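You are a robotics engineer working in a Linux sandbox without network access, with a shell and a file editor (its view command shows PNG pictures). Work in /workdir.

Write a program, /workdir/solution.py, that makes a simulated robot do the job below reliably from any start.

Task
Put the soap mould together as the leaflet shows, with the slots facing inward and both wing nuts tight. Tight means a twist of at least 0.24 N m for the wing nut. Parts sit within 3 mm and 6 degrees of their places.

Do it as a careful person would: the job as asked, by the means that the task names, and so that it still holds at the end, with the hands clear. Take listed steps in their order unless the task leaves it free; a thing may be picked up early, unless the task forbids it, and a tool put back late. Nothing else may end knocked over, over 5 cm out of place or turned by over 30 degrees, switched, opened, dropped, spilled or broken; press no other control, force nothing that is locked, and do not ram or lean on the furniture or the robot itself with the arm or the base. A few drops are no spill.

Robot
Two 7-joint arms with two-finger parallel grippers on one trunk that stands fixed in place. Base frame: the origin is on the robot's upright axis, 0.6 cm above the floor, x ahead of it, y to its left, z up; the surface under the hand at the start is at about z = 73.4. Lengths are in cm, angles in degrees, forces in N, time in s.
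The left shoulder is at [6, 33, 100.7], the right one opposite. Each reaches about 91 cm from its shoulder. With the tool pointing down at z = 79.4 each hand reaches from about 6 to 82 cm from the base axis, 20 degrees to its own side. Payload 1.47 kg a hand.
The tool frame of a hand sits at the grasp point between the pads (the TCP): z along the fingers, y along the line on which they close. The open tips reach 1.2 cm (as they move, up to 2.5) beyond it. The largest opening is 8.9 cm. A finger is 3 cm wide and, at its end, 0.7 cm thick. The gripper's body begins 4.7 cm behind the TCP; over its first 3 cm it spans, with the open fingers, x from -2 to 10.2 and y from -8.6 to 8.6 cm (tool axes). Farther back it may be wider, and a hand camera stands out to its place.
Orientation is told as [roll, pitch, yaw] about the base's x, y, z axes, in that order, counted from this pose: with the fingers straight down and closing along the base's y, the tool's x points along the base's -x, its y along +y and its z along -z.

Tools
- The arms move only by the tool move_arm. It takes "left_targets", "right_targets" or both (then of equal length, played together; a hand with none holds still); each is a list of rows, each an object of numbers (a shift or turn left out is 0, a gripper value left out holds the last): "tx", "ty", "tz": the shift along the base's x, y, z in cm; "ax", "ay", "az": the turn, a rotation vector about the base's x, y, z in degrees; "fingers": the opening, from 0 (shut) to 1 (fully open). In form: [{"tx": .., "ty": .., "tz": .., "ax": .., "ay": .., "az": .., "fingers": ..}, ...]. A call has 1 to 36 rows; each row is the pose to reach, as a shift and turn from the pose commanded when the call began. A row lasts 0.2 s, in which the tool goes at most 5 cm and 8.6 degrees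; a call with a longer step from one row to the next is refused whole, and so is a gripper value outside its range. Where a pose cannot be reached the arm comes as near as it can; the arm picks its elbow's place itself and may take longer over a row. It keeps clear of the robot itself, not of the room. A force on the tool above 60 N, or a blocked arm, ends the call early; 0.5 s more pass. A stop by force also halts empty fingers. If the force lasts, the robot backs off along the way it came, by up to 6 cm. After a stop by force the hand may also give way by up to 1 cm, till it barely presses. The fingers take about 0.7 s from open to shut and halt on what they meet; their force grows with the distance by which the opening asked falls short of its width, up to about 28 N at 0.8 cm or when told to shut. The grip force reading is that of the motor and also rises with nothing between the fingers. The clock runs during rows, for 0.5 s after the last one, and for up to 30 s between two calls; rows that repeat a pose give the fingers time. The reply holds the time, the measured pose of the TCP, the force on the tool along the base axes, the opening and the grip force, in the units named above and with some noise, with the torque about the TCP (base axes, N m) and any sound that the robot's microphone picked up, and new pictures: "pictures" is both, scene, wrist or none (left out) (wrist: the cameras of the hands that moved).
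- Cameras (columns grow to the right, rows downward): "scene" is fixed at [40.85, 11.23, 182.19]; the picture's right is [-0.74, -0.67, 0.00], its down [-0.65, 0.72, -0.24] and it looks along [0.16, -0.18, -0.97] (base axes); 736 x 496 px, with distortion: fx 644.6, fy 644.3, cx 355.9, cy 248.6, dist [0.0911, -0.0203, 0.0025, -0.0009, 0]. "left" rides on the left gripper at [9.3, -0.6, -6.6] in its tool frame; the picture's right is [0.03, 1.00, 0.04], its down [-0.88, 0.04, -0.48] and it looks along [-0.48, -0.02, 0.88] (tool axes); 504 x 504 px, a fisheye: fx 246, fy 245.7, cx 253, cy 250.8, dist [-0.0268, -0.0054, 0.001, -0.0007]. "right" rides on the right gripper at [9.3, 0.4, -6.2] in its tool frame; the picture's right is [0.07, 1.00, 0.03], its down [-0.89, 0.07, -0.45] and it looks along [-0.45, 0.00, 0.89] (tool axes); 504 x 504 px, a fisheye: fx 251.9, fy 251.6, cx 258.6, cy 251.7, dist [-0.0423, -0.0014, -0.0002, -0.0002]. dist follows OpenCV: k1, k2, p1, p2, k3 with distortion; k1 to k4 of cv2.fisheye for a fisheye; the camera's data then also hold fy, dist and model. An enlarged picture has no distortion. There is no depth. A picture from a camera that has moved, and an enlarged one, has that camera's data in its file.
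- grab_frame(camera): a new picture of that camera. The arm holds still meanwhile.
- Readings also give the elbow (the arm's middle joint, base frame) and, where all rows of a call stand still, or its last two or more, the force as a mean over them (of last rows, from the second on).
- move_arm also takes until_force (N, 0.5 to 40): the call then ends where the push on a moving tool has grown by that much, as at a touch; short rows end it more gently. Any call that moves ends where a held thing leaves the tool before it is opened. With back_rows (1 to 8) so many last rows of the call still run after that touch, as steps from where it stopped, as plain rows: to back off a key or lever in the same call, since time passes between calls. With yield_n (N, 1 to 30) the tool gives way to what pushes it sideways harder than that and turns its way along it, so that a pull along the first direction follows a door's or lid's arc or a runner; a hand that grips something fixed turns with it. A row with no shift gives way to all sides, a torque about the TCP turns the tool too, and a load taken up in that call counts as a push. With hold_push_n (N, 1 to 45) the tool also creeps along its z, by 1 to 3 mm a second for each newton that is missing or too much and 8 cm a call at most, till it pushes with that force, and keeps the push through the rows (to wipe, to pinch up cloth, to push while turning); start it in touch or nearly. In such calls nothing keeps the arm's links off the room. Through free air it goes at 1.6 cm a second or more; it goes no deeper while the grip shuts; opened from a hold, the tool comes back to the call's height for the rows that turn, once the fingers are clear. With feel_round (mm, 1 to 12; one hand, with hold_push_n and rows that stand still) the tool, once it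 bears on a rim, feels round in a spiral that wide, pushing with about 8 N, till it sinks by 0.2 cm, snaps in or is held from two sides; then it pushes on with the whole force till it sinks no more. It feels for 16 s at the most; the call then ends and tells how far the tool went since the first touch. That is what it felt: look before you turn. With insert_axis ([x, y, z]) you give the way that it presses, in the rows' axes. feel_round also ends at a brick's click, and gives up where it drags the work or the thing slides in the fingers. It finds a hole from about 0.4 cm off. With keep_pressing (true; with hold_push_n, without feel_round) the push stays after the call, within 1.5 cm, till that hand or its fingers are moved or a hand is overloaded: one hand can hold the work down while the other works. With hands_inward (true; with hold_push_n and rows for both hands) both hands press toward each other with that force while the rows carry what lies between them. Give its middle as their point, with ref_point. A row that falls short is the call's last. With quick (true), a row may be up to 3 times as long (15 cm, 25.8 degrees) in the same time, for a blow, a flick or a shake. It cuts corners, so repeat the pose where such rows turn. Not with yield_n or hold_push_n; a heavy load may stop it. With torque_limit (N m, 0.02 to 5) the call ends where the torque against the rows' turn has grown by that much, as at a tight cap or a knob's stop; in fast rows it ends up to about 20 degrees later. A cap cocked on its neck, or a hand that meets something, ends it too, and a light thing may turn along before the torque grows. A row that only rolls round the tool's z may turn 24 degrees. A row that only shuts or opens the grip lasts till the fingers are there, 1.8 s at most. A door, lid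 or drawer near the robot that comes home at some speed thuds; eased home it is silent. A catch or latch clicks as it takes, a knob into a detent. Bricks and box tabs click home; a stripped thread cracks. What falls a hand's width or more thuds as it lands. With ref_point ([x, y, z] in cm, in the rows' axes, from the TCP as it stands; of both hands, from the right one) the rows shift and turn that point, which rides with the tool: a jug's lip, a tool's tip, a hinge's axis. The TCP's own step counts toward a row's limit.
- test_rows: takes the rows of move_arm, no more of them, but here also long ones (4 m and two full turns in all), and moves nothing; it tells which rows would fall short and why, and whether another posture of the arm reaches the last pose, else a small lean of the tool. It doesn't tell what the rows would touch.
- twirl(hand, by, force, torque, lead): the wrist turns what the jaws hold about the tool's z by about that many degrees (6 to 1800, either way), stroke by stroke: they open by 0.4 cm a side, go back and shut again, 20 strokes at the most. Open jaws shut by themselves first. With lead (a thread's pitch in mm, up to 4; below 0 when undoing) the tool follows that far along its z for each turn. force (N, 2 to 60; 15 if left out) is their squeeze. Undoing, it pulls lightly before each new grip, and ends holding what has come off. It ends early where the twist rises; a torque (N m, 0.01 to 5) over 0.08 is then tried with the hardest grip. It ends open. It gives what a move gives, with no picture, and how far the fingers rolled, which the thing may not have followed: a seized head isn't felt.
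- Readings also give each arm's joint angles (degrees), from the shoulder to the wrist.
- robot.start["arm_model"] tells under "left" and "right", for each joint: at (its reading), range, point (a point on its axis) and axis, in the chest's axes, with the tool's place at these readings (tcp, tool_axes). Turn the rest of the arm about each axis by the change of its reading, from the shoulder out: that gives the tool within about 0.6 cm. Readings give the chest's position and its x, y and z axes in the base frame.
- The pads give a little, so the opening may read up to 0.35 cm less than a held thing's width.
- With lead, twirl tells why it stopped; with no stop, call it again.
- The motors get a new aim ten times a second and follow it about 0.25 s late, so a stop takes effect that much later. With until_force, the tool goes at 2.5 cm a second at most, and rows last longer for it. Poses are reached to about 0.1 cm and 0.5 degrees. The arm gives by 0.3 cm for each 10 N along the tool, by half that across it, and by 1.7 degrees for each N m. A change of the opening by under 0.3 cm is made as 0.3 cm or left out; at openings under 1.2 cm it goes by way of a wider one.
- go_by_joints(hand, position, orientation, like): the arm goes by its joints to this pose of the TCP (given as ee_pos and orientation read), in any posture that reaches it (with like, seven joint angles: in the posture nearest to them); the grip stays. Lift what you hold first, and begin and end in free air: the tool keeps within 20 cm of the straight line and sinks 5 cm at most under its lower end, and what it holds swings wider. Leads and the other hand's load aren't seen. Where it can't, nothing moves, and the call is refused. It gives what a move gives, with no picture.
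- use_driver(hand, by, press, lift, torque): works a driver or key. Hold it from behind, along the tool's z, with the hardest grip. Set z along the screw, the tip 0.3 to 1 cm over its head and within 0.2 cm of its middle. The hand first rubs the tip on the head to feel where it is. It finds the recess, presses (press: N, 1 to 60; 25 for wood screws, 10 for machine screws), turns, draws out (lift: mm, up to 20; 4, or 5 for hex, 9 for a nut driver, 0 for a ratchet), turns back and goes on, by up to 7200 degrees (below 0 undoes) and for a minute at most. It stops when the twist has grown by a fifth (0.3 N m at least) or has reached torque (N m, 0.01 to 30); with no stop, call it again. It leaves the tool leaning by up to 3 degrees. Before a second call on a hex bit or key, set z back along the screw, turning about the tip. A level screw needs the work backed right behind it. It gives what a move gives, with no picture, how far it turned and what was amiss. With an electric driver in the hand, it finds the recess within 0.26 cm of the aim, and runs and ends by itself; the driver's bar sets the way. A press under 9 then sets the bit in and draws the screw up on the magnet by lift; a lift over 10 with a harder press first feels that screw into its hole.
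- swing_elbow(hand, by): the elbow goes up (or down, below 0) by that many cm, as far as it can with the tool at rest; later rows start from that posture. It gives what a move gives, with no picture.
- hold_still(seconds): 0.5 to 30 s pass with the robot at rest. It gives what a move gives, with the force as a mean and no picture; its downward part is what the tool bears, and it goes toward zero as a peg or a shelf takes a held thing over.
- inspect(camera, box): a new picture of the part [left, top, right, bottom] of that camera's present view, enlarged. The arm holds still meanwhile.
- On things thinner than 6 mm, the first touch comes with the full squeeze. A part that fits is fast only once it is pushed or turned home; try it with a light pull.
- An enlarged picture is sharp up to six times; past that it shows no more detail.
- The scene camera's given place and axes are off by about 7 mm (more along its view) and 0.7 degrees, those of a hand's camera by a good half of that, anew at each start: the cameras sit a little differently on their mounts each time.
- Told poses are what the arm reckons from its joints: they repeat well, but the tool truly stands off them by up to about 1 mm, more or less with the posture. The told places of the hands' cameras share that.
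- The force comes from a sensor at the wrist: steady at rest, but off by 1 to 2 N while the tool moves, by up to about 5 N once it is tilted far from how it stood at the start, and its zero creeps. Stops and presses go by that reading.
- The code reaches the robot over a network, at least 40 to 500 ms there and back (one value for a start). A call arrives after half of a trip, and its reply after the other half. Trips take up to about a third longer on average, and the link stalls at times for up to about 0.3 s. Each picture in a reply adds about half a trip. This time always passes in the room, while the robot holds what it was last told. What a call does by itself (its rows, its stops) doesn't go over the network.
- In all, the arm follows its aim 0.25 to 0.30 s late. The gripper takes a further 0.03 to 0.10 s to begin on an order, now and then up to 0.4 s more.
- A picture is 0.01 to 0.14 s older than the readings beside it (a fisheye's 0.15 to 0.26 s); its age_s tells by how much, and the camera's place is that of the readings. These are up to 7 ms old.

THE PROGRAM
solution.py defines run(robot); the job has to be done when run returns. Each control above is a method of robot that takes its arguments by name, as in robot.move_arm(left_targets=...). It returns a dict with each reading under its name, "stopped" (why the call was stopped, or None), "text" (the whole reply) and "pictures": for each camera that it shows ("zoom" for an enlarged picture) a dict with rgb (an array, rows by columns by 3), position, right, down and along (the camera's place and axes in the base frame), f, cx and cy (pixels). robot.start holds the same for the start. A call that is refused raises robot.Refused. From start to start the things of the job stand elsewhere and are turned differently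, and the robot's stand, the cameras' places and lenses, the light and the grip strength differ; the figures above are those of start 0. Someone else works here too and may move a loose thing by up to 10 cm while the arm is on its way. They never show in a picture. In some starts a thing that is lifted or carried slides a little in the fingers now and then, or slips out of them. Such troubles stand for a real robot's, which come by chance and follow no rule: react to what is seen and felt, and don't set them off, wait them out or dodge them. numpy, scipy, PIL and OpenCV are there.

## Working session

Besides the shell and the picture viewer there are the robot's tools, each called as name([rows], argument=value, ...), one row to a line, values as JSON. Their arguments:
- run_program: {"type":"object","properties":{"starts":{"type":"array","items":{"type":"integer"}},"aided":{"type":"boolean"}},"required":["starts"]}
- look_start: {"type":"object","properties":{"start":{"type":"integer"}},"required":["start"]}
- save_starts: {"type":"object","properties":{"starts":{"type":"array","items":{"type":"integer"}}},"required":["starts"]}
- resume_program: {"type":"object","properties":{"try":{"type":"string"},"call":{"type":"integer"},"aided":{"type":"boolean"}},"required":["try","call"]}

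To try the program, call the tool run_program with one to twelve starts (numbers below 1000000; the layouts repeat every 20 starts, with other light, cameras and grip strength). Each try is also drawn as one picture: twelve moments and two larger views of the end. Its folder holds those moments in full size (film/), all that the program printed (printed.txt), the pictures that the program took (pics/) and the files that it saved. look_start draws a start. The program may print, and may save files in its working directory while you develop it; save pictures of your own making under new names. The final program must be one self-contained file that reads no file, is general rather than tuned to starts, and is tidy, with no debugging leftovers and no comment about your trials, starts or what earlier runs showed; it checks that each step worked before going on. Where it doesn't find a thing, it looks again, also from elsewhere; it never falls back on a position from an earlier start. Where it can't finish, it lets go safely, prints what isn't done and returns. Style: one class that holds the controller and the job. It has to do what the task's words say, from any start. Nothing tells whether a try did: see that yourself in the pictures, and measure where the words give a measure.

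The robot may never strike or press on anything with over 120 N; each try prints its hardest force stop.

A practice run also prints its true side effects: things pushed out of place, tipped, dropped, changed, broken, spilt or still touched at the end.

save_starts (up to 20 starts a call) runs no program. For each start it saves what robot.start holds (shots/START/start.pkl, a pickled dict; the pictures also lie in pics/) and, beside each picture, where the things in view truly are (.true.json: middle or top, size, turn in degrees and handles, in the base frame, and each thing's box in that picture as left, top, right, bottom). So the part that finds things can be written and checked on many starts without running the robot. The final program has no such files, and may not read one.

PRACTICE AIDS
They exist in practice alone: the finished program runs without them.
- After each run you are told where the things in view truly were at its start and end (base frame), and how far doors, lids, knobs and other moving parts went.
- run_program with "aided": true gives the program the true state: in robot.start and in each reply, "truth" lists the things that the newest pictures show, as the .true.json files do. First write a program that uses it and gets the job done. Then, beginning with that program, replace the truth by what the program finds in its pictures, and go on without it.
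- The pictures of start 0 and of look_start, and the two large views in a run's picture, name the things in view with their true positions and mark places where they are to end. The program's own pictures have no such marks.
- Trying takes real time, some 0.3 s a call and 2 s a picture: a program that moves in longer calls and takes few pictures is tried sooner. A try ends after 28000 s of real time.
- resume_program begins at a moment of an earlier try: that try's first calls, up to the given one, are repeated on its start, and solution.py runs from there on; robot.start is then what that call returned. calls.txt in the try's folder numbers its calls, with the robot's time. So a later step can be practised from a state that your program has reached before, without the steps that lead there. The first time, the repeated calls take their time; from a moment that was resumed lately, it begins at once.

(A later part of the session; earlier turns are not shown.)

```bash
cd /workdir && sed -n 230,260p src/g_work.py; cat src/e_motion.py
```

```text
                for (x, z), tilt in product(((0, 0), (0, 1), (-1, 0.5), (1, 0.5)), (0, -8, 8, -22, 22))]
        with self.missing([part]):
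            found = [self.sighting(views, [moved(part, frame)], GRIPPED, doubt, pads)
                     for frame, doubt in product(frames, (0.15, 0.5))]
            if not any(each.score > CERTAIN for each in found):
                found += [self.sighting(views, [moved(part, frame)], GRIPPED, 0.4, pads) for frame in slid]
        expect(self.adopt([part], found, SURE - 0.05), "it sits badly in the fingers")
        arm.grip = inverse(self.tool(arm)) @ part.frame

    def look_at_load(self, arm, part):
        return self.look(arm, None, self.near(part, carry(self.tool(arm), 3 * Z), 9))

    def hand_over(self, part, plan):
        """Passes the part from the first hand of the plan to the second."""
        (giver, giving), (taker, taking) = ((take.arm, take.grasp) for take in plan.takes)
        expect(self.go(giver, plan.meeting @ inverse(giver.grip)), "there is no way to the other hand")
        self.see_load(giver, self.look_at_load(giver, part))
        ready = backed(part.frame @ inverse(taking.grip), taking, HOVER)
        expect(self.travel(taker, ready, taking.opening), "the other hand did not get to it")
        self.see_load(giver, self.look_at_load(giver, part) + self.look_at_load(taker, part))
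        self.grasp(taker, part, taking, part.frame @ inverse(taking.grip))
        self.let_go(giver, 1.6, RETREAT * giver.aim[:3, :3] @ giving.back)

    def put_down(self, arm, goal):
        """Stands the part in the hand on the table."""
        part, tool = arm.load, goal.frame @ inverse(arm.grip)
        expect(self.go(arm, shifted(tool, HOVER * Z)), "there is no way to put it down")
        self.lower(arm, tool, 0, -0.2)
        self.let_go(arm, 1.7, HOVER * Z)
        part.rest = goal.rest
        self.level([part])
# ---------------------------------------------------------------- the job

TABLE_GUESS, SURVEY_HEIGHT, WATCH_HEIGHT = 73.4, 34.0, 28.0
HOVER, RETREAT, CARRY_HEIGHT = 4.0, 10.0, 12.0
SURE, CERTAIN = 0.35, 0.52

# How far things may be off, as shifts along and turns about three axes.
UNPLACED = (1, 1, 0.7, 1, 1, 3)
RESTING = (1, 1, 0.08, 0.5, 0.5, 8)
STEADY = (0.3, 0.3, 0.05, 0.15, 0.15, 1)
SLOTTED = (0.08, 0.08, 0.03, 0.7, 0.7, 0.7)
RACKED = (0.5, 0.08, 0.03, 0.7, 0.3, 0.7)
PROPPED = (1, 1, 1, 12, 12, 12)
SEATED = (0.2, 0.2, 0.4, 3, 3, 5)
SPINNING = (0.05, 0.05, 0.1, 1, 1, 15)
FIXED = (0.001,) * 6
FELT = (1, 1, 0.005, 0.3, 0.3, 3)
GRIPPED = (0.5, 0.1, 0.5, 0.7, 8, 0.7)
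PARKED_JOINTS = [-18, -33, 0, 129, 0, 84, 0]
SURVEY_SPOTS = ((42, 42), (72, 42), (72, 14), (42, 14))
ROUND_THE_BASE = ((32, -125, 12), (17, -45, -12), (30, 40, -25), (17, 125, 8), (17, 0, 5))
VIEWPOINTS = ((125, 12), (0, -5), (-125, 12), (-70, 5), (70, 5), (160, 25))

# A nut is turned by the flats of its wings, with the fingertips so high over its foot. Twists are in N m.
FORK_HEIGHT, FORK_OPENING, CLEAR_OF_WINGS, PITCH = 1.5, 1.0, 4.8, 0.1
SEATED_TWIST, FINAL_TWIST, HALF_TURN = 0.08, 0.38, 179.9

# A step that went wrong but can be tried again.
Mishap = InterruptedError


def expect(condition, trouble):
    if not condition:
        raise Mishap(trouble)


class MouldJob:
    """Drives the two arms and builds the mould."""

    def __init__(self, robot):
        self.robot, self.reading = robot, robot.start
        self.left, self.right = self.arms = [self.describe_arm("left", 1), self.describe_arm("right", -1)]
        self.table, self.scale = TABLE_GUESS, 1.0
        self.things, self.screens, self.survey = [], [], []
        self.base, self.tight = None, 0

    # ------------------------------------------------------------ moving

    def describe_arm(self, name, side):
        arm = Record(name=name, side=side, mount=np.zeros(6), blue=np.zeros(2), load=None, parked=False, trust=3)
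        picture = self.reading["pictures"][name]
        arm.shoulder = np.add(self.reading["chest position"], self.reading["arm_model"][name]["point"][0])
        arm.aim, arm.lens = self.tool(arm), make_lens(picture)
        arm.camera = inverse(arm.aim) @ camera_pose(picture)
        return arm

    def read(self, arm, name):
        return np.array(self.reading[f"{arm.name}_{name}"], float)

    def other(self, arm):
        return self.right if arm is self.left else self.left

    def nearest_first(self, point):
        return sorted(self.arms, key=lambda arm: norm(arm.shoulder[:2] - point[:2]))

    def opening(self, arm):
        return float(self.read(arm, "opening"))

    def tool(self, arm):
        """The measured pose of an arm's TCP."""
        rotation = Rotation.from_euler("xyz", self.read(arm, "orientation"), degrees=True).as_matrix()
        return pose(self.read(arm, "ee_pos"), rotation @ DOWN)

    def note(self, reply):
        self.reading = {**self.reading, **reply}
        for arm in self.arms:
            if arm.load:
                arm.load.frame = self.tool(arm) @ arm.grip
        return reply

    def play(self, arm, tools, opening=None, **options):
        """Moves through the poses and tells whether the arm got to the last one.

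        Rows count from the commanded pose, which is tracked in arm.aim and kept true by the readings.
        """
        arm.parked = False
        while tools:
            rows = rows_for(arm.aim, tools)
            if opening is not None:
                rows[0]["fingers"] = float(np.clip(opening / FULL_OPENING, 0, 1))
            reply = self.note(self.robot.move_arm(**{f"{arm.name}_targets": rows}, **options))
            aim, tools = tools[len(rows) - 1], tools[len(rows):]
            distance, degrees = gap(aim, self.tool(arm))
            arrived = not reply["stopped"] and distance < 0.8 and degrees < 3
            arm.aim, arm.trust = (aim, arm.trust) if arrived else (self.tool(arm), 1)
            self.check_grip(arm)
            if not arrived:
                return False
        if norm(self.read(arm, "force")) < 5:
            arm.trust = min(arm.trust + 1, 8)
            arm.aim = between(arm.aim, self.tool(arm), 1 / arm.trust)
        return True

    def check_grip(self, arm):
        if arm.load and self.opening(arm) < max(0.45 * arm.width, arm.width - 0.5):
            self.settle(arm)
            arm.width = self.opening(arm)
            if arm.width < 0.13:
                arm.load = None
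            raise Mishap("it twisted in the fingers" if arm.load else "it slipped out of the fingers")

    def slide(self, arm, end, step=2.0, opening=None, **options):
        """Moves along a straight line, and waits for the arm to settle."""
        return self.play(arm, line(arm.aim, end, step) + [end], opening, **options)

    def roll(self, arm, degrees, step=22.5, **options):
        """Turns the tool about its own z, clockwise as seen from the wrist."""
        turns = np.linspace(0, degrees, int(np.ceil(abs(degrees) / step)) + 1)[1:]
        return self.play(arm, [arm.aim @ pose(rotation=turn(Z, each)) for each in turns], **options)

    def settle(self, arm):
        """Waits till the arm stands still, and returns the pose of its TCP."""
        for _ in range(4):
            before = self.tool(arm)
            self.note(self.robot.hold_still(seconds=0.5))
            distance, degrees = gap(before, self.tool(arm))
            if distance < 0.03 and degrees < 0.16:
                break
        return self.tool(arm)

    def set_fingers(self, arm, opening):
        self.play(arm, [arm.aim], opening)
        return self.opening(arm)

    def obstacles(self, *left_out):
        return without(self.things + self.screens, *left_out)

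    def body(self, arm):
        return limbs(arm.shoulder, self.tool(arm), self.opening(arm))

    def movers(self, tool, opening, load):
        return gripper(tool, opening) + ([moved(load, tool @ load.frame)] if load else [])

    def blocked(self, arm, tool, opening, obstacles, margin, load=None):
        """Whether the arm at this pose, or a thing in its hand given in the tool's axes, would touch anything."""
        links = posture(arm.shoulder, tool).links
        if links[:, 2].min() < self.table + LINK_RADIUS + 1 or any(reaches(o, links, LINK_RADIUS + 1) for o in obstacles):
            return True
        for mover, extra in zip(self.movers(tool, opening, load), (0, 0, 0.4, 0.8, 0)):
            if corners([mover])[:, 2].min() < self.table + min(margin, 0.3) + extra - 0.1:
                return True
            if any(touches(mover, other, margin + extra) for other in obstacles):
                return True
        return False

    def on_table(self, point):
        """How far inside the table's edge a point lies."""
        return cv2.pointPolygonTest(self.chart.edge, point[:2].tolist(), True)

    def exposure(self, tools):
        """How much of a way leads over the open mould or along the table's edge, where parts shouldn't be carried."""
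        places = np.array([tool[:3, 3] for tool in tools])
        over_mould = (np.abs(inward(self.base, places)[:, :2]) < (END_X + 1, GROOVE_Y + 1)).all(1)
        return over_mould.sum() + 2 * sum(self.on_table(place) < 6 for place in places)

    def route(self, arm, start, end, opening, obstacles, load=None):
        """Poses of a free way between two tool poses, or None: one list up and over all the parts, and one down."""
        bows = sorted((0, -8, -18, 8, 18), key=lambda bow: self.exposure(arc(start, end, 0, bow * X)) if load else 0)
        lowest = max(tool[2, 3] + max(0, self.table + CARRY_HEIGHT - corners(self.movers(tool, opening, load))[:, 2].min())
                     for tool in (start, end))
        for rise, bow, laps in product((0, 2, 5, 9, 14, 20), bows, (0, 1, -1)):
            level = lowest + rise
            first, last = (drawn_in(arm.shoulder, shifted(tool, (level - tool[2, 3]) * Z)) for tool in (start, end))
            over = [drawn_in(arm.shoulder, tool) for tool in arc(first, last, laps, bow * X)]
            stands = [posture(arm.shoulder, tool) for tool in [first] + over]
            rolls = np.array([stand.roll for stand in stands])
            if (np.abs(np.diff(rolls)).max() > 30 or np.abs(rolls).max() > max(ROLL_RANGE, abs(rolls[0]) + 1)
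                    or not all(22 < stand.stretch and 12 < stand.flex < 150 for stand in stands)):
                continue
            probes = [(tool, 1.8) for tool in over[2:-3]]
            probes += [(tool, 0.4) for tool in line(start, first, 1.5)[1:] + line(end, last, 1.5)[:-1]]
            order = np.argsort(np.arange(len(probes)) * 0.618 % 1)
            if not any(self.blocked(arm, probes[k][0], opening, obstacles, probes[k][1], load) for k in order):
                return line(start, first, 3.0) + over, line(last, end, 0.5)
        return None

    def held(self, arm):
        """What the arm holds, in the tool's axes."""
        return moved(arm.load, arm.grip) if arm.load else None

    def go(self, arm, end, opening=None):
        """Goes to a pose by a free way and tells whether it got there."""
        self.park(self.other(arm))
        return self.travel(arm, end, opening)

    def travel(self, arm, end, opening=None):
        widest = max(self.opening(arm), opening or 0)
        way = self.route(arm, arm.aim, end, widest, self.obstacles(arm.load) + self.body(self.other(arm)), self.held(arm))
        if way is None:
            return False
        over, down = way
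        arrived = self.play(arm, over + over[-1:], opening)
        if "blocked" in (self.reading["stopped"] or ""):
            raise RuntimeError(f"the {arm.name} arm has met something on its way")
        self.raise_elbow(arm)
        return arrived and (gap(over[-1], end)[0] < 0.01 or self.play(arm, down, until_force=8))

    def raise_elbow(self, arm):
        if abs(self.read(arm, "joint angles")[2]) > 12:
            with suppress(self.robot.Refused):
                self.note(self.robot.swing_elbow(hand=arm.name, by=30))

    def parking(self, arm):
        """A tool pose out of the other arm's way, from which the camera watches the mould once that is found."""
        if self.base is None:
            spot = (34, 42 * arm.side, self.table + SURVEY_HEIGHT)
            return pointing(spot, heading(spot - arm.shoulder) + 180)
        for y in range(50, 30, -3):
            spot = (32, y * arm.side, self.table + WATCH_HEIGHT)
            ahead = unit((middle(self.base) - spot) * [1, 1, 0])
            tool = pointing(spot, heading(ahead), 35 * np.cross(ahead, Z))
            if not self.blocked(arm, tool, FULL_OPENING, self.screens, 2.5):
                break
        return tool

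    def park(self, arm):
        if not arm.parked:
            arm.parked = self.travel(arm, self.parking(arm), None if arm.load else FULL_OPENING)

    def unfold(self, arm):
        """Parks the arm with its elbow straight up, the posture that all planning counts on."""
        end = self.parking(arm)
        self.slide(arm, shifted(arm.aim, (end[2, 3] + 2 - arm.aim[2, 3]) * Z), opening=FULL_OPENING)
        for _ in range(2):
            try:
                self.note(self.robot.go_by_joints(hand=arm.name, position=end[:3, 3].tolist(), like=PARKED_JOINTS,
                                                  orientation=[0, 0, float(yaw_and_lean(end)[0])]))
                arm.aim, arm.trust, arm.parked = self.tool(arm), 1, True
                return
            except self.robot.Refused:
                self.park(arm)

    # ------------------------------------------------------------ looking

    def look(self, arm, *patches):
        """Views from where the arm stands: one enlarged on each set of points, or the whole picture for None."""
        tool = self.settle(arm)
        blinds = self.body(arm)[:3] + self.body(self.other(arm)) * (not self.other(arm).parked)
        stance, views = make_stance(tool @ arm.camera, arm, blinds), []
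        for points in patches:
            if points is None:
                picture = self.note(self.robot.grab_frame(camera=arm.name))["pictures"][arm.name]
            else:
                box = box_round(arm.lens, eye_of(stance), points)
                picture = self.note(self.robot.inspect(camera=arm.name, box=box))["pictures"]["zoom"]
            stance.told = camera_pose(picture)
            views.append(make_view(picture, stance))
        return views

    def overlook(self, arm, spot, height, roll, tilt=0.0):
        """A tool pose so high over the table, with the camera facing a spot; roll 0 has the camera outermost."""
        spot = np.r_[spot[:2], self.table]
        yaw = heading(spot - arm.shoulder) + 180 + roll
        ahead = turn(Z, yaw) @ X
        tool = pointing((0, 0, height), yaw, tilt * np.cross(ahead, Z))
        eye = carry(tool, arm.camera[:3, 3])
        return drawn_in(arm.shoulder, shifted(tool, spot - eye * [1, 1, 0] - ahead * eye[2] * np.tan(np.radians(max(0, 10 + tilt)))))

    def square(self, spot, half):
        return np.array([(spot[0] + dx, spot[1] + dy, self.table) for dx, dy in product(both(half), repeat=2)])

    def look_over_table(self, roll, tilt):
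        """Adds views of the whole table to the survey, and notes the table's colour for each camera."""
        for arm in self.arms:
            for x, y in SURVEY_SPOTS:
                spot = (x, y * arm.side)
                if self.go(arm, self.overlook(arm, spot, SURVEY_HEIGHT - 2, roll * arm.side, tilt), FULL_OPENING):
                    self.survey.append(Record(spot=spot, arm=arm, views=self.look(arm, None, self.square(spot, 18))))
            maps = [from_above(station.views[0], np.arange(32, 72), np.arange(-50, 50), self.table)
                    for station in self.survey if station.arm is arm]
            if not maps:
                raise RuntimeError(f"the {arm.name} hand cannot look over the table")
            arm.blue[:] = np.percentile(np.vstack([blueness(tones[shown]) for tones, shown in maps]), 65, axis=0)
        self.chart_table()
```

```bash
cd /workdir && cat src/f_find.py
```

```text
    # ------------------------------------------------------------ finding things

    def standing(self, kind, place=(0, 0, 0), scale=None):
        """A thing at a place, given at nominal size, over the point x = y = 0 of the table."""
        scale = scale or self.scale
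        return make_thing(kind, pose(np.multiply(place, scale) + self.table * Z), scale)

    def lying(self, kind, rotation):
        """A thing that rests, turned like this, on that point of the table."""
        points = shape_of(kind).corners @ rotation.T
        thing = self.standing(kind, -np.r_[(points.min(0) + points.max(0))[:2] / 2, points[:, 2].min()])
        return make_thing(kind, thing.frame @ pose(rotation=rotation), self.scale)

    def score(self, views, things, spread, doubt, frame=None, rescale=False):
        """Fits things that move as one, and tells from 0 to 1 how well the views bear them out."""
        support = fit(views, [group(things, spread, frame)], self.obstacles(), doubt, rescale=rescale)
        return support * solidity(views, things, self.obstacles()) ** 3

    def sighting(self, views, things, *how):
        """Copies of the things, fitted to the views, with their score."""
        copies = [moved(thing, thing.frame) for thing in things]
        return Record(things=copies, score=self.score(views, copies, *how))

    def sightings(self, views, things, spot, half, sweep, count=4, rescale=False):
        """Likely places of things that stand together, best first; the last view that shows enough is searched."""
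        area, spread = self.square(spot, 0.5 * (half + things[0].shape.radius)), UNPLACED if rescale else RESTING
        wide = [view for view in views if shows(view.lens, project(view.lens, eye_of(view.stance), area)).all()]
        found = [self.sighting(views, [moved(thing, frame @ thing.frame) for thing in things], spread, 0.3, None, rescale)
                 for frame in search((views[:1] + wide)[-1], things, spot, half, sweep, count)]
        found.sort(key=lambda each: -each.score)
        return [self.hopped(views, found[0], spread)] + found[1:]

    def hopped(self, views, found, spread):
        """A sighting of a big thing, or a better one close by: its repeating edges can catch a fit beside its place."""
        while found.things[0].shape.radius > 8 and 0.05 < found.score < CERTAIN:
            hops = [found.things[0].frame[:3, :3] @ hop * side for hop, side in product((1.1 * X, 2.3 * X, 1.1 * Y), both(1))]
            best = max((self.sighting(views, [moved(thing, shifted(thing.frame, hop)) for thing in found.things], spread, 0.3)
                        for hop in hops), key=lambda each: each.score)
            if best.score < found.score + 0.05:
                break
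            found = best
        return found

    def has_room(self, things, overlap=0.25):
        """Whether things could be where they are: over the table and not inside anything else."""
        return (self.on_table(middle(things[0])) > 0 and corners(things)[:, 2].min() > self.table - overlap - 0.2
                and not any(touches(thing, other, -overlap) or norm(middle(thing) - middle(other)) < 1 and thing.kind == other.kind
                            or reaches(other, outward(thing, filling_of(thing.kind)), 0.05 - overlap)
                            for thing in things for other in self.obstacles()))

    def chart_table(self):
        self.chart = chart_of([station.views[0] for station in self.survey], self.table)
        self.screens = [leaflet_on(self.chart, self.table), wall_beside(self.chart, self.table)]

    def find_base(self):
        """Adds the base as the survey shows it; tells whether it does."""
        found = []
        for station in sorted(self.survey, key=lambda each: norm(np.subtract(each.spot, (40, 0)))):
            for scale in (0.94, 1.0):
                base = self.standing("base", scale=scale)
                found += self.sightings(station.views[:1], [base], station.spot, 22, 180, 3, rescale=True)
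            best = max(found, key=lambda each: each.score)
            if best.score > CERTAIN:
                break
        if best.score > SURE:
            self.base, self.things = best.things[0], best.things
        return best.score > SURE

    def feel_base(self):
        """Finds the height of the base's top with the fingertips."""
        top = outward(self.base, (0, 0, BASE_TOP))
        arm = self.nearest_first(top)[0]
        tool = pointing(top + tip_of(0) * Z, heading(top - arm.shoulder) + 180)
        if not self.go(arm, shifted(tool, 3.5 * Z), 0) or self.slide(arm, shifted(tool, -3.5 * Z), 0.22, until_force=4):
            raise RuntimeError("the base cannot be felt where it is seen")
        self.table = self.base.frame[2, 3] = self.tool(arm)[2, 3] - tip_of(0) - BASE_TOP
        self.slide(arm, shifted(arm.aim, HOVER * Z))

    def calibrate(self):
        """Corrects both cameras' mounts and the things' size by views all round the base."""
        views, points = [], corners([self.base])
        along = inward(self.base, points)[:, 0]
        halves = [np.vstack([points[side * along > 0], middle(self.base)]) for side in (-1, 1)]
        for arm, (height, roll, tilt) in product(sorted(self.arms, key=lambda arm: arm.parked), ROUND_THE_BASE):
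            if self.go(arm, self.overlook(arm, middle(self.base), height, roll, tilt), FULL_OPENING):
                fresh = self.look(arm, *halves)
                if self.register(fresh):
                    views += fresh
                    self.adjust(views)
        if self.adjust(views + [station.views[0] for station in self.survey]) < SURE + 0.1:
            raise RuntimeError("the views of the base do not agree")

    def register(self, views):
        """Shifts the camera of these views to where it would see the base as they show it; tells if they do."""
        with self.missing([self.base]):
            seen = max((self.sightings(each, [self.standing("base")], middle(self.base), 4, 180, 3, rescale=True)[0]
                        for each in (views, views[::-1])), key=lambda each: each.score)
        eye, copy = eye_of(views[0].stance), seen.things[0]
        place = middle(self.base) + (eye[:3, 3] - middle(copy)) * self.base.scale / copy.scale
        views[0].stance.slack[:3] = carry(inverse(eye), place)
        return seen.score > SURE + 0.1

    def adjust(self, views):
        """Fits the base, the cameras' mounts and the arm's errors to the views, and tells how well they agree."""
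        cameras = [(arm.mount, MOUNT_SPREAD) for arm in self.arms] + [(each.slack, STANCE_SPREAD) for each in stances_of(views)]
        base = group([self.base], FELT, pose(outward(self.base, (0, 0, BASE_TOP))))
        support = fit(views, [base], self.screens, 0.25, cameras, rescale=True)
        self.table, self.scale = self.base.frame[2, 3], self.base.scale
        self.base.rest = pose(self.table * Z)
        return support

    def find_all(self, ways, count):
        """Adds a thing, or a rack with its parts, that rests in any of these ways, till so many are known."""
        kind = ways[0][0][0].kind
        found = [each for station, (things, sweep) in product(self.survey, ways) if len(self.parts(kind)) < count
                 for each in self.sightings(station.views[:1 + (kind in RESTS)], things, station.spot, 18, sweep)]
        for each in sorted(found, key=lambda each: -each.score):
            if len(self.parts(kind)) < count and each.score > SURE and self.has_room(each.things):
                for rider in each.things[1:]:
                    rider.carrier, rider.home = each.things[0], inverse(each.things[0].frame) @ rider.frame
                self.things += each.things

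    def find_parts(self):
        """Adds the racks with their parts, the yokes and the nuts as the survey shows them; tells if all are known."""
        boards = [self.standing("board", (0, y, 0.8)) for y in both(2.8)]
        plates = ([self.standing("end board", (x, 0, 0.6)) for x in both(8)]
                  + [self.standing("divider", (x, 0, 0.6)) for x in (-4, 0, 4)])
        self.find_all([([self.standing("board rack")] + boards, 180)], 1)
        for board in self.parts("board"):
            self.see_board([view for station in self.survey for view in station.views], board)
        self.find_all([([self.standing("plate rack")] + plates, 180)], 1)
        for kind in ("yoke", "wing nut"):
            self.find_all([([self.lying(kind, rotation)], sweep) for rotation, sweep in RESTS[kind]], 2)
        return all(len(self.parts(kind)) == len(seats) for kind, seats in SEATS.items())

    def take_stock(self):
        """Finds everything on the table; what doesn't show at first is looked for again from other sides."""
        for arm in self.arms:
            self.unfold(arm)
        self.look_over_table(0, -20)
        if not self.find_base():
            self.look_over_table(60, 0)
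            if not self.find_base():
                raise RuntimeError("the base is not in sight")
        self.feel_base()
        self.calibrate()
        self.chart_table()
        if not self.find_parts():
            self.look_over_table(120, 5)
            self.find_parts()

    def parts(self, kind):
        return [thing for thing in self.things if thing.kind == kind]

    def family(self, carrier):
        """A rack or the base, with the parts that it carries."""
        return [carrier] + [thing for thing in self.things if thing.carrier is carrier]

    def near(self, thing, point, radius):
        """The part of a thing's outline that lies within a radius of a point."""
        points = outward(thing, thing.shape.skin)
        return np.vstack([points[norm(points - point) < radius], point])

    def level(self, things):
        """Gives the first thing its tilt and height at rest and the others their homes, undoing a close look's bias."""
        first, centre = things[0], middle(things[0])
        righting = turn(swing(first.frame[:3, :3] @ first.rest[2, :3], Z))
        first.frame = pose((*centre[:2], middle(moved(first, first.rest))[2]), righting) @ pose(-centre) @ first.frame
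        for rider in things[1:]:
            rider.frame = first.frame @ rider.home

    @contextmanager
    def missing(self, things):
        """For a while, things that are being looked for neither hide nor hinder anything."""
        known, self.things = self.things, without(self.things, *things)
        try:
            yield
        finally:
            self.things = known

    def adopt(self, things, found, least=SURE):
        """Moves things to the best of their sightings, if that is good enough."""
        best = max(found, key=lambda each: each.score, default=None)
        if best is None or best.score < least:
            return False
        for thing, copy in zip(things, best.things):
            thing.frame, thing.rest = (frame @ likeliest_way_up(copy, thing) for frame in (copy.frame, copy.rest))
        return True

    def resting(self, views, things, spot, half):
        """Sightings round a spot of things that rest together on the table."""
        first = things[0]
        if first.kind in RESTS:
            ways = [([self.lying(first.kind, rotation)], sweep) for rotation, sweep in RESTS[first.kind]]
        else:
            back = pose(rotation=turn(Z, -90)) @ pose((*-first.frame[:2, 3], 0))
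            ways = [([moved(thing, back @ thing.frame) for thing in things], 180)]
        return [each for models, sweep in ways for each in self.sightings(views, models, spot, half, sweep, 3)
                if each.score > 0.2 and self.has_room(each.things)]

    def propped(self, views, guesses):
        """Sightings of a part in any pose at all, from the first few guesses that differ and have room."""
        found, tried = [], []
        for guess in guesses:
            points = outward(guess, guess.shape.box)
            if len(tried) < 30 and all(norm(points - other).max() > 1.2 for other in tried) and self.has_room([guess], 0.7):
                tried.append(points)
                found.append(self.sighting(views, [guess], PROPPED, 0.45))
        found += [self.hopped(views, each, PROPPED) for each in sorted(found, key=lambda each: -each.score)[:2]]
        for each in found:
            each.things[0].rest = each.things[0].frame
        return [each for each in found if self.has_room(each.things, 0.5)]

    def recognise(self, views, things, half):
        """Moves things that rest together to where the views show them, about where they were; tells if they do."""
        self.level(things)
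        with self.missing(things):
            found = [self.sighting(views, things, STEADY if things[1:] else RESTING, 0.4)]
            found[0].score += 0.03
            if found[0].score < CERTAIN:
                found += [self.hopped(views, found[0], RESTING)] + self.resting(views, things, middle(things[0]), half)
        return self.adopt(things, found)

    def views_round(self, spot, count):
        """Pairs of a whole and an enlarged view of a spot, from so many sides."""
        arm, pairs = min(self.nearest_first(spot), key=lambda arm: arm.load is None), []
        for roll, tilt in VIEWPOINTS:
            if len(pairs) < count and self.go(arm, self.overlook(arm, spot, 26, roll, tilt), None if arm.load else FULL_OPENING):
                pairs.append(self.look(arm, None, self.square(spot, 16)))
        return pairs

    def find_stray(self, part, pairs, spot):
        """Moves a loose part to where views from several sides show it, lying or propped up; tells if they do."""
        wide, close = map(list, zip(*pairs))
        views = wide * (part.kind == "board") + close
        with self.missing([part]):
            for thing in [thing for thing in self.things if thing.kind not in RESTS and norm(middle(thing) - spot) < 25]:
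                self.recognise(wide + close, self.family(thing), 6)
            found = self.resting(views, [part], spot, 15)
            if not any(each.score > CERTAIN for each in found):
                guesses = [each.things[0] for each in found]
                guesses += [moved(part, goal.frame) for goal in self.seat_goals(part.kind)]
                tilted = [self.lying(part.kind, rotation) for rotation in tilts_of(part.kind)]
                found += self.propped(views, guesses + search_in_space(views[:len(pairs)], tilted, self.things, spot, 12)[:600])
        return self.adopt([part], found)

    def find_again(self, thing):
        """Looks for a thing that is not where it was: first round there, then all over the table."""
        things = self.family(thing.carrier or thing)
        first, was = things[0], np.r_[middle(things[0])[:2], self.table]
        pairs = self.views_round(was, 3) if first.kind in RESTS else []
        if pairs and self.find_stray(first, pairs, was):
            return
        spots = [np.array([x, y * side, self.table]) for x, y in SURVEY_SPOTS for side in (-1, 1)]
        for spot in sorted([was] + spots, key=lambda spot: norm(spot - was)):
            with self.missing(things):
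                found = [each for pair in self.views_round(spot, 1) for each in self.resting(pair, things, spot, 20)]
            if self.adopt(things, found):
                return
        raise RuntimeError(f"a {thing.kind} is not in sight")

    def see_board(self, views, board):
        """Finds how far an upright board is shifted lengthwise and on which side its slots are; tells if it shows."""
        guesses = [board.frame @ pose(0.6 * k * X, turn(Z, spin)) for k, spin in product(range(-3, 4), (0, 180))]
        with self.missing([board]):
            seen = self.adopt([board], [self.sighting(views, [moved(board, frame)], RACKED, 0.2, frame) for frame in guesses])
        face_slots(views, board, self.obstacles())
        if board.carrier:
            home = footprint(inverse(board.carrier.frame) @ board.frame)
            board.home = shifted(home, board.home[2, 3] * Z)
        return seen

    def confirm(self, arm, part, point):
        """Looks at a resting part from close by and corrects its pose; tells whether it is there."""
        views, things = self.look(arm, None, self.near(part, point, 7)), self.family(part.carrier or part)
        if not self.recognise(views, things, 11):
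            return False
        if part.kind == "board" and part.frame[2, 2] > 0.9:
            return self.see_board(views, part)
        return part.carrier is None or self.score(views, [part], SLOTTED, 0.1) > SURE
```

```bash
cd /workdir && cat src/d_arm.py src/z_run.py; cat sm.py; cat lg.sh; cat x1.py
```

```text
# ---------------------------------------------------------------- the arm

FULL_OPENING, PAD_HALF = 8.87, 1.5
UPPER_ARM, FOREARM, FOREARM_DIP, WRIST_OFFSET, HAND_LENGTH, LINK_RADIUS = 29.8, 35.1, 12.75, 7.6, 24.7, 6.0
STRETCH, ROLL_RANGE = 64.2, 166.0


def tip_of(opening):
    """How far the fingertips reach beyond the TCP."""
    return np.sqrt(5.5 ** 2 - (opening / 2 - 0.9) ** 2) - 3.0


def gripper(tool, opening):
    """The two fingers, the palm and the cuff with the camera."""
    finger = pose((0, opening / 2, tip_of(opening)))
    return [make_thing("finger", tool @ finger), make_thing("finger", tool @ pose(rotation=turn(Z, 180)) @ finger),
            make_thing("palm", tool), make_thing("cuff", tool)]


def pointing(position, yaw, lean=np.zeros(3)):
    """A tool pose: fingers down, turned about the vertical, then leaned by a level rotation vector."""
    return pose(position, turn(lean) @ turn(Z, yaw) @ DOWN)


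def yaw_and_lean(tool):
    lean = swing(-Z, tool[:3, 2])
    return heading(-turn(-lean) @ tool[:3, 0]), lean


def posture(shoulder, tool):
    """About how the arm stands, elbow up, for a tool pose."""
    fingers = tool[:3, 2]
    wrist = flange = tool[:3, 3] - HAND_LENGTH * fingers
    for _ in range(4):
        reach = wrist - shoulder
        stretch, side = norm(reach), unit(np.array([-reach[1], reach[0], 0]))
        bend = np.degrees(np.arccos(min(1, (FOREARM ** 2 + stretch ** 2 - UPPER_ARM ** 2) / (2 * FOREARM * stretch))))
        forearm = turn(side, bend + FOREARM_DIP) @ reach / stretch
        offset = unit(forearm - (forearm @ fingers) * fingers)
        wrist = flange - WRIST_OFFSET * offset
    elbow = wrist - FOREARM * turn(side, -FOREARM_DIP) @ forearm
    return Record(stretch=norm(wrist - shoulder), links=np.linspace(wrist, elbow, 6), flex=angle(forearm, fingers),
                  roll=heading(offset @ tool[:3, :3]), outward=np.array([side[1], -side[0], 0]))


def limbs(shoulder, tool, opening):
    """The gripper and the forearm."""
    wrist, *_, elbow = posture(shoulder, tool).links
    return gripper(tool, opening) + [make_thing("forearm", pose(wrist, turn(swing(Z, elbow - wrist))))]


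def in_reach(stand):
    return 22 < stand.stretch < STRETCH + 0.1 and 12 < stand.flex < 150 and abs(stand.roll) < ROLL_RANGE


def drawn_in(shoulder, tool):
    """The tool pose, brought toward the shoulder as far as it is out of reach."""
    for _ in range(4):
        stand = posture(shoulder, tool)
        if stand.stretch <= STRETCH:
            break
        tool = shifted(tool, -1.1 * (stand.stretch - STRETCH) * stand.outward)
    return tool


def line(start, end, step=4.0, swivel=7.0):
    """Poses along the straight way to a pose, without the first."""
    distance, degrees = gap(start, end)
    count = int(max(distance / step, degrees / swivel)) + 1
    return [between(start, end, k / count) for k in range(1, count + 1)]


def arc(start, end, laps, bow):
    """Poses along a way that bows out by a vector and turns the short way round, or by so many laps more."""
    (yaw, lean), (last_yaw, last_lean) = yaw_and_lean(start), yaw_and_lean(end)
    sweep, shift = wrapped(last_yaw - yaw) + 360 * laps, end[:3, 3] - start[:3, 3]
    count = int(max((norm(shift) + 4 * norm(bow)) / 4.0, np.hypot(sweep, norm(last_lean - lean)) / 6.5)) + 1
    shares = np.cumsum(np.r_[0.3, 0.7, np.ones(count - 1), 0.7, 0.3]) / (count + 1)
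    return [pointing(start[:3, 3] + s * shift + 4 * s * (1 - s) * bow, yaw + s * sweep, lean + s * (last_lean - lean))
            for s in shares]


def rows_for(start, tools):
    """The rows of move_arm for as many of these poses as fit into one call."""
    steps = np.array([np.r_[tool[:3, 3] - start[:3, 3], rotvec(tool[:3, :3] @ start[:3, :3].T)] for tool in tools[:36]])
    jumps = np.flatnonzero(norm(np.diff(steps[:, 3:], axis=0)) > 30)
    return [dict(zip(("tx", "ty", "tz", "ax", "ay", "az"), step))
            for step in steps[:jumps[0] + 1 if len(jumps) else None].tolist()]


# ---------------------------------------------------------------- grasps and seats

# Ways to hold each part, the best first: the axis that the fingers close along, the width there,
# how far below the point held the pads reach, how far the hand may lean, and the points to hold.
HOLDS = {
    "board": [(Y, 1.2, 1.2, 60, [(x, 0, z) for z in (4.7, 1.2) for x in (0, -2.5, 2.5, -4.5, 4.5)]),
              (Z, BOARD_HEIGHT, 0.5, 20, [(x, 0, BOARD_HEIGHT / 2) for x in (-2.9, 2.9, -8.5, 8.5)])],
    "end board": [(X, 1.0, 0.7, 60, [(0, y, z) for z in (4.35, 0.65, 2.5) for y in (0, -2.15, 2.15)]),
                  (Y, 6.2, 0.6, 60, [(0, 0, z) for z in (2.5, 4.0, 1.0)]),
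                  (Z, 5.0, 0.6, 30, [(0, y, 2.5) for y in (0, -2, 2)])],
    "divider": [(X, 0.3, 0.7, 60, [(0, 0, 6.0), (0, 0, 0.8)] + [(0, y, z) for z in (0.8, 2.5, 4.2) for y in both(2.3)]),
                (Y, 6.2, 0.6, 0, [(0, 0, z) for z in (2.5, 1.2, 3.8)]),
                (Z, 6.8, 0.6, 0, [(0, 0, 3.4)])],
    "yoke": [(X, 2.2, 0.5, 60, [(0, y, 1.9) for y in (0, -1, 1)] + [(0, y, 0.7) for y in both(4.5)]),
             (Z, YOKE_HEIGHT, 0.7, 40, [(0, y, YOKE_HEIGHT / 2) for y in both(4.5)])],
    "wing nut": [(X, 3.74, 1.1, 60, [(0, 0, 1.7)]), (Y, 1.55, 0.3, 20, [(0, 0, 0.5)]), (Z, 2.15, 0.6, 10, [(0, 0, 1.08)])],
}
# Each part's seats in the base's axes, in the leaflet's order, and the height over them at which it enters.
SEATS = {
    "board": [pose((0, s * GROOVE_Y, GROOVE_FLOOR), turn(Z, 90 + 90 * s)) for s in (-1, 1)],
    "end board": [pose((x, 0, BASE_TOP)) for x in both(END_X)],
    "divider": [pose((x, 0, BASE_TOP)) for x in (0, *both(DIVIDER_X))],
    "yoke": [pose((x, 0, BOARD_TOP - YOKE_FEET)) for x in both(STUD_X)],
    "wing nut": [pose((x, 0, BOARD_TOP - YOKE_FEET + YOKE_HEIGHT)) for x in both(STUD_X)],
}
PLATES = ("end board", "divider")
ENTRY = {"board": 0.8, "end board": 5.1, "divider": 5.1, "yoke": 2.4, "wing nut": 1.3}
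DEEP_ENOUGH = {"board": 0.3, "end board": 0.8, "divider": 0.8, "yoke": 0.5, "wing nut": 0.85}
SPINS = {"board": (0,), "end board": (0, 180), "divider": (0, 180), "yoke": (0, 180), "wing nut": range(0, 360, 30)}
STANDING_TILTS = {"wing nut": (0, -10, 10, -20, 20), "divider": ()}

# The ways in which a loose part can rest on the table, with the turn after which it looks the same.
RESTS = {
    "board": [(np.eye(3), 180), (turn(X, 90), 180), (turn(X, -90), 180)],
    "end board": [(np.eye(3), 180), (turn(Y, 90), 180), (turn(X, 90), 180)],
    "divider": [(np.eye(3), 180), (turn(Y, 90), 360)],
    "yoke": [(np.eye(3), 180), (turn(Y, 90), 360), (turn(Y, 180), 180)],
    "wing nut": [(turn(X, 90), 360), (turn(X, 118), 360), (np.eye(3), 180)],
}


def likeliest_way_up(seen, before):
    """Boards look the same upside down: the step, if any, to the likelier of a sighted one's two poses."""
    likelihood = 2 * seen.frame[2, 2] + seen.frame[:3, 0] @ before.frame[:3, 0]
    flipped = seen.kind in ("board", "end board") and likelihood < 0
    return pose(seen.shape.high[2] * seen.scale * Z, turn(Y, 180)) if flipped else pose()


def tilts_of(kind):
    """Rotations, evenly spread, for all the ways in which a part can be propped up that look different."""
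    if kind == "board":
        return [turn(Y, pitch) @ turn(X, roll) for pitch in range(0, 26, 5) for roll in range(-90, 90, 18)]
    spiral = np.arange(80) + 0.5
    xs = spiral / len(spiral)
    ups = np.c_[xs, np.sqrt(1 - xs ** 2) * np.cos(2.4 * spiral), np.sqrt(1 - xs ** 2) * np.sin(2.4 * spiral)]
    return [turn(swing(up, Z)) for up in np.r_[np.eye(3), ups] if kind != "end board" or up[2] >= 0]


def grasps(part, table):
    """Tool poses that take the part where it lies."""
    for way, (axis, width, bite, most, points) in enumerate(HOLDS[part.kind]):
        slant = abs(part.frame[2, :3] @ axis)
        if slant > 0.8:
            continue
        for (rank, point), side, lean in product(enumerate(points), (1, -1), range(-most, most + 1, 10)):
            anchor, closing = outward(part, point), side * part.frame[:3, :3] @ axis
            up = unit(Z - closing[2] * closing)
            if reaches(part, np.array([anchor + 2.6 * up]), 0):
                continue
            fingers = turn(closing, lean) @ -up
            across = np.cross(closing, fingers)
            edge = across if across @ up >= 0 else -across
            below = min(bite, max(anchor[2] - table - 0.22, 0.7 * (anchor[2] - table)))
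            slope = max(np.tan(np.radians(abs(lean))), 1e-6)
            chord = min(below / slope, 2 * PAD_HALF * np.hypot(1, slope) - below * slope) - below * slope
            tip = anchor - below * up - chord / 2 * unit(edge - (edge @ up) * up) + PAD_HALF * edge
            tool = pose(tip - tip_of(width * part.scale) * fingers, np.c_[across, closing, fingers])
            yield Record(tool=tool, grip=inverse(tool) @ part.frame, width=width * part.scale, axis=side * axis,
                         opening=min(FULL_OPENING, width + 1.6), point=np.array(point),
                         back=up @ tool[:3, :3], way=way,
                         cost=0.6 * way + 0.15 * ((rank + 1) // 2) + (lean / 35) ** 2 + 2 * slant ** 2)


def backed(tool, grasp, distance):
    """The tool's pose so far back along the way by which it comes to a grasp."""
    return tool @ pose(distance * grasp.back)


def go_together(one, other):
    """Whether two hands can have these grasps of a part at the same time."""
    hands = [gripper(inverse(grasp.grip), grasp.opening) for grasp in (one, other)]
    return not any(touches(a, b, 1.0 if a.kind == b.kind == "finger" else 2.5) for a, b in product(*hands))


def meetings(giving, taking, side, table):
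    """Poses of a part in free air before the robot at which two hands, the giver from that side, have these grips."""
    first, second = inverse(giving), inverse(taking)
    across = carry(first, -HAND_LENGTH * Z) - carry(second, -HAND_LENGTH * Z)
    squared = pose(rotation=turn(swing(across, side * Y))) @ pose(-(first[:3, 3] + second[:3, 3]) / 2)
    return [pose((x, 0, table + 24), turn(X, bank) @ turn(Y, spin)) @ squared
            for x, bank, spin in product((42, 50), (0, -20, 20), range(0, 360, 15))]


def pinched(part, grasp, tool):
    """A part's pose in the tool's axes once the pads have squared and centred it."""
    grip = inverse(tool) @ part.frame
    point = carry(grip, grasp.point * part.scale)
    rotation = turn(swing(grip[:3, :3] @ grasp.axis, Y)) @ grip[:3, :3]
    return pose(point * [1, 0, 1] - rotation @ grasp.point * part.scale, rotation)


def strain(stand):
    """A cost for postures near the ends of the arm's range."""
    return (max(0, stand.stretch - 56) / 8) ** 2 + (max(0, abs(stand.roll) - 130) / 30) ** 2 + (max(0, 35 - stand.flex) / 15) ** 2


def run(robot):
    MouldJob(robot).run()
# sm.py RUNPREFIX: one short story per start
import sys,glob,re
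for run in sorted(sum([glob.glob(f'/workdir/runs/{a}*') for a in sys.argv[1:]],[])):
    out=[];place='';tw=None;seen=set()
    for n,l in enumerate(open(run+'/log.txt'),1):
        l=re.sub(r' +',' ',l.strip()).replace('[ ','[').replace(' ]',']');l=re.sub(r'([ \[-])0\.(\d)',r'\1.\2',l)
        if l.startswith('calibrate ->'): out.append('cal'+last)
        elif l.startswith('adjust ->'): last=l.split()[2][:3]
        elif l.startswith('place('): out.append(l[6].upper())
        elif l.startswith('MISHAP'): out.append(f'<{n}:{l[7:]}>')
        elif l.startswith(('hand_over(','put_down(','drag(')): out.append(l.split('(')[0][:4])
        elif l.startswith(('find_stray ->','fell_into_place -> T','sits_right -> F','pick -> F')): out.append(l.replace(' -> ','=')[:-3])
        elif l.startswith('NOT SEEN'): out.append('NS'+l.split()[2])
        elif l.startswith(('saw','seated?')):
            s=float(re.search(r' (\d?\.\d\d)[/ ]',l).group(1));v=re.search(r'v\d+',l).group(0)
            m=re.search(r'TRUE \[(.*)\]',l);e=max(abs(float(x)) for x in m.group(1).split()) if m else 0
            f=re.search(r'flip (\S+)',l)
            if s<.45 or e>.35 or f and float(f.group(1))>s-.02: out.append(f"{v}{'?' if l[1]=='e' else l.split()[2][:2]}{s:.2f}".replace('0.','.')+(f'e{e:.1f}' if e>.35 else '')+(f'f{f.group(1)}' if f else ''))
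        elif l.startswith('nudge'):
            t=float(l.split()[5])
            if tw is None: tw=len(out);out.append('');mx=0
            mx=max(mx,t);out[tw]=f'T{mx:.2f}'
        elif l.startswith('tighten'): tw=None
        elif l.startswith('!') and 'force on the tool changed' not in l and 'torque' not in l:
            m=re.sub(r'^! \d+ (None )?(stopped in row \d+ )?','',l);k=re.sub(r'\d+','',m)[:40]
            if k not in seen: seen.add(k);out.append(f'!{n}:{m[:70]}')
        elif 'Error' in l or 'Refused' in l: out.append(l[:150])
    print(run.split('/')[-1],' '.join(out))
#!/bin/bash
# lg.sh run [from] [to]: condensed log
f=$(ls -d /workdir/runs/$1* | head -1)/log.txt
sed -E 's/(pick|insert|put_down|run_down|tighten|hand_over|find_stray|reach_wings)\(.*\) t=/\1 t=/; s/ +/ /g; s/\[ /[/g; s/ \]/]/g; s/; the commanded pose.*//; s/the force on the tool changed by as much as was asked/FORCE/; s/([ [-])0\./\1./g; s/ cpu=[0-9]*//' $f | grep -vE '^ ?(confirm\(|line_up\(|sits_right\(|confirm -> True|pick -> True|sits_right -> True)' | grep -n '' | sed -n "${2:-1},${3:-\$}p" | cut -c1-${4:-170}
RESUME=('015_start0',316)
def EXPERIMENT(j):
    arm=j.right; part=arm.load
    tool=pickle.load(open('/workdir/runs/015_start0/tool.pkl','rb'))
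    def st(tag):
        t=j.tool(arm);log(tag,'h',round(t[2,3]-tool[2,3],2),'xy',t[:2,3]-tool[:2,3],'F',j.read(arm,'force'),'T',j.read(arm,'torque').round(3),'open',j.opening(arm),'j7',j.read(arm,'joint angles')[6],'t',j.reading['t'])
    j.roll(arm,179.9,hold_push_n=3,torque_limit=0.1); st('first')
    nut=j.tool(arm)@arm.grip; arm.load=None
    j.set_fingers(arm,4.8); arm.aim,arm.trust=j.settle(arm),1
    j.roll(arm,-90)
    end=pose(carry(nut,(0,0,1.25+tip_of(1.0))),arm.aim[:3,:3]); j.slide(arm,end); st('fork')
    j.set_fingers(arm,1.0); j.look(arm,corners([moved(part,nut)]))
    j.roll(arm,90); st('half')
    for k in range(14):
        j.set_fingers(arm,4.8); j.roll(arm,-179.9)
        if k%3==2: j.slide(arm,shifted(arm.aim,-0.15*Z))
        j.set_fingers(arm,1.0)
        ok=j.roll(arm,179.9,22.5 if k<6 else 8,torque_limit=0.06); st(f'turn {k}')
        if not ok: break
    for k in range(40):
        r=j.note(j.robot.move_arm(right_targets=[dict(az=-2),dict(az=-4),dict(az=-4),dict(az=-4)]))
        st(f'step {k}')
        if abs(j.read(arm,'torque')[2])>1.2: break
    j.look(arm,corners([moved(part,nut)]))
```

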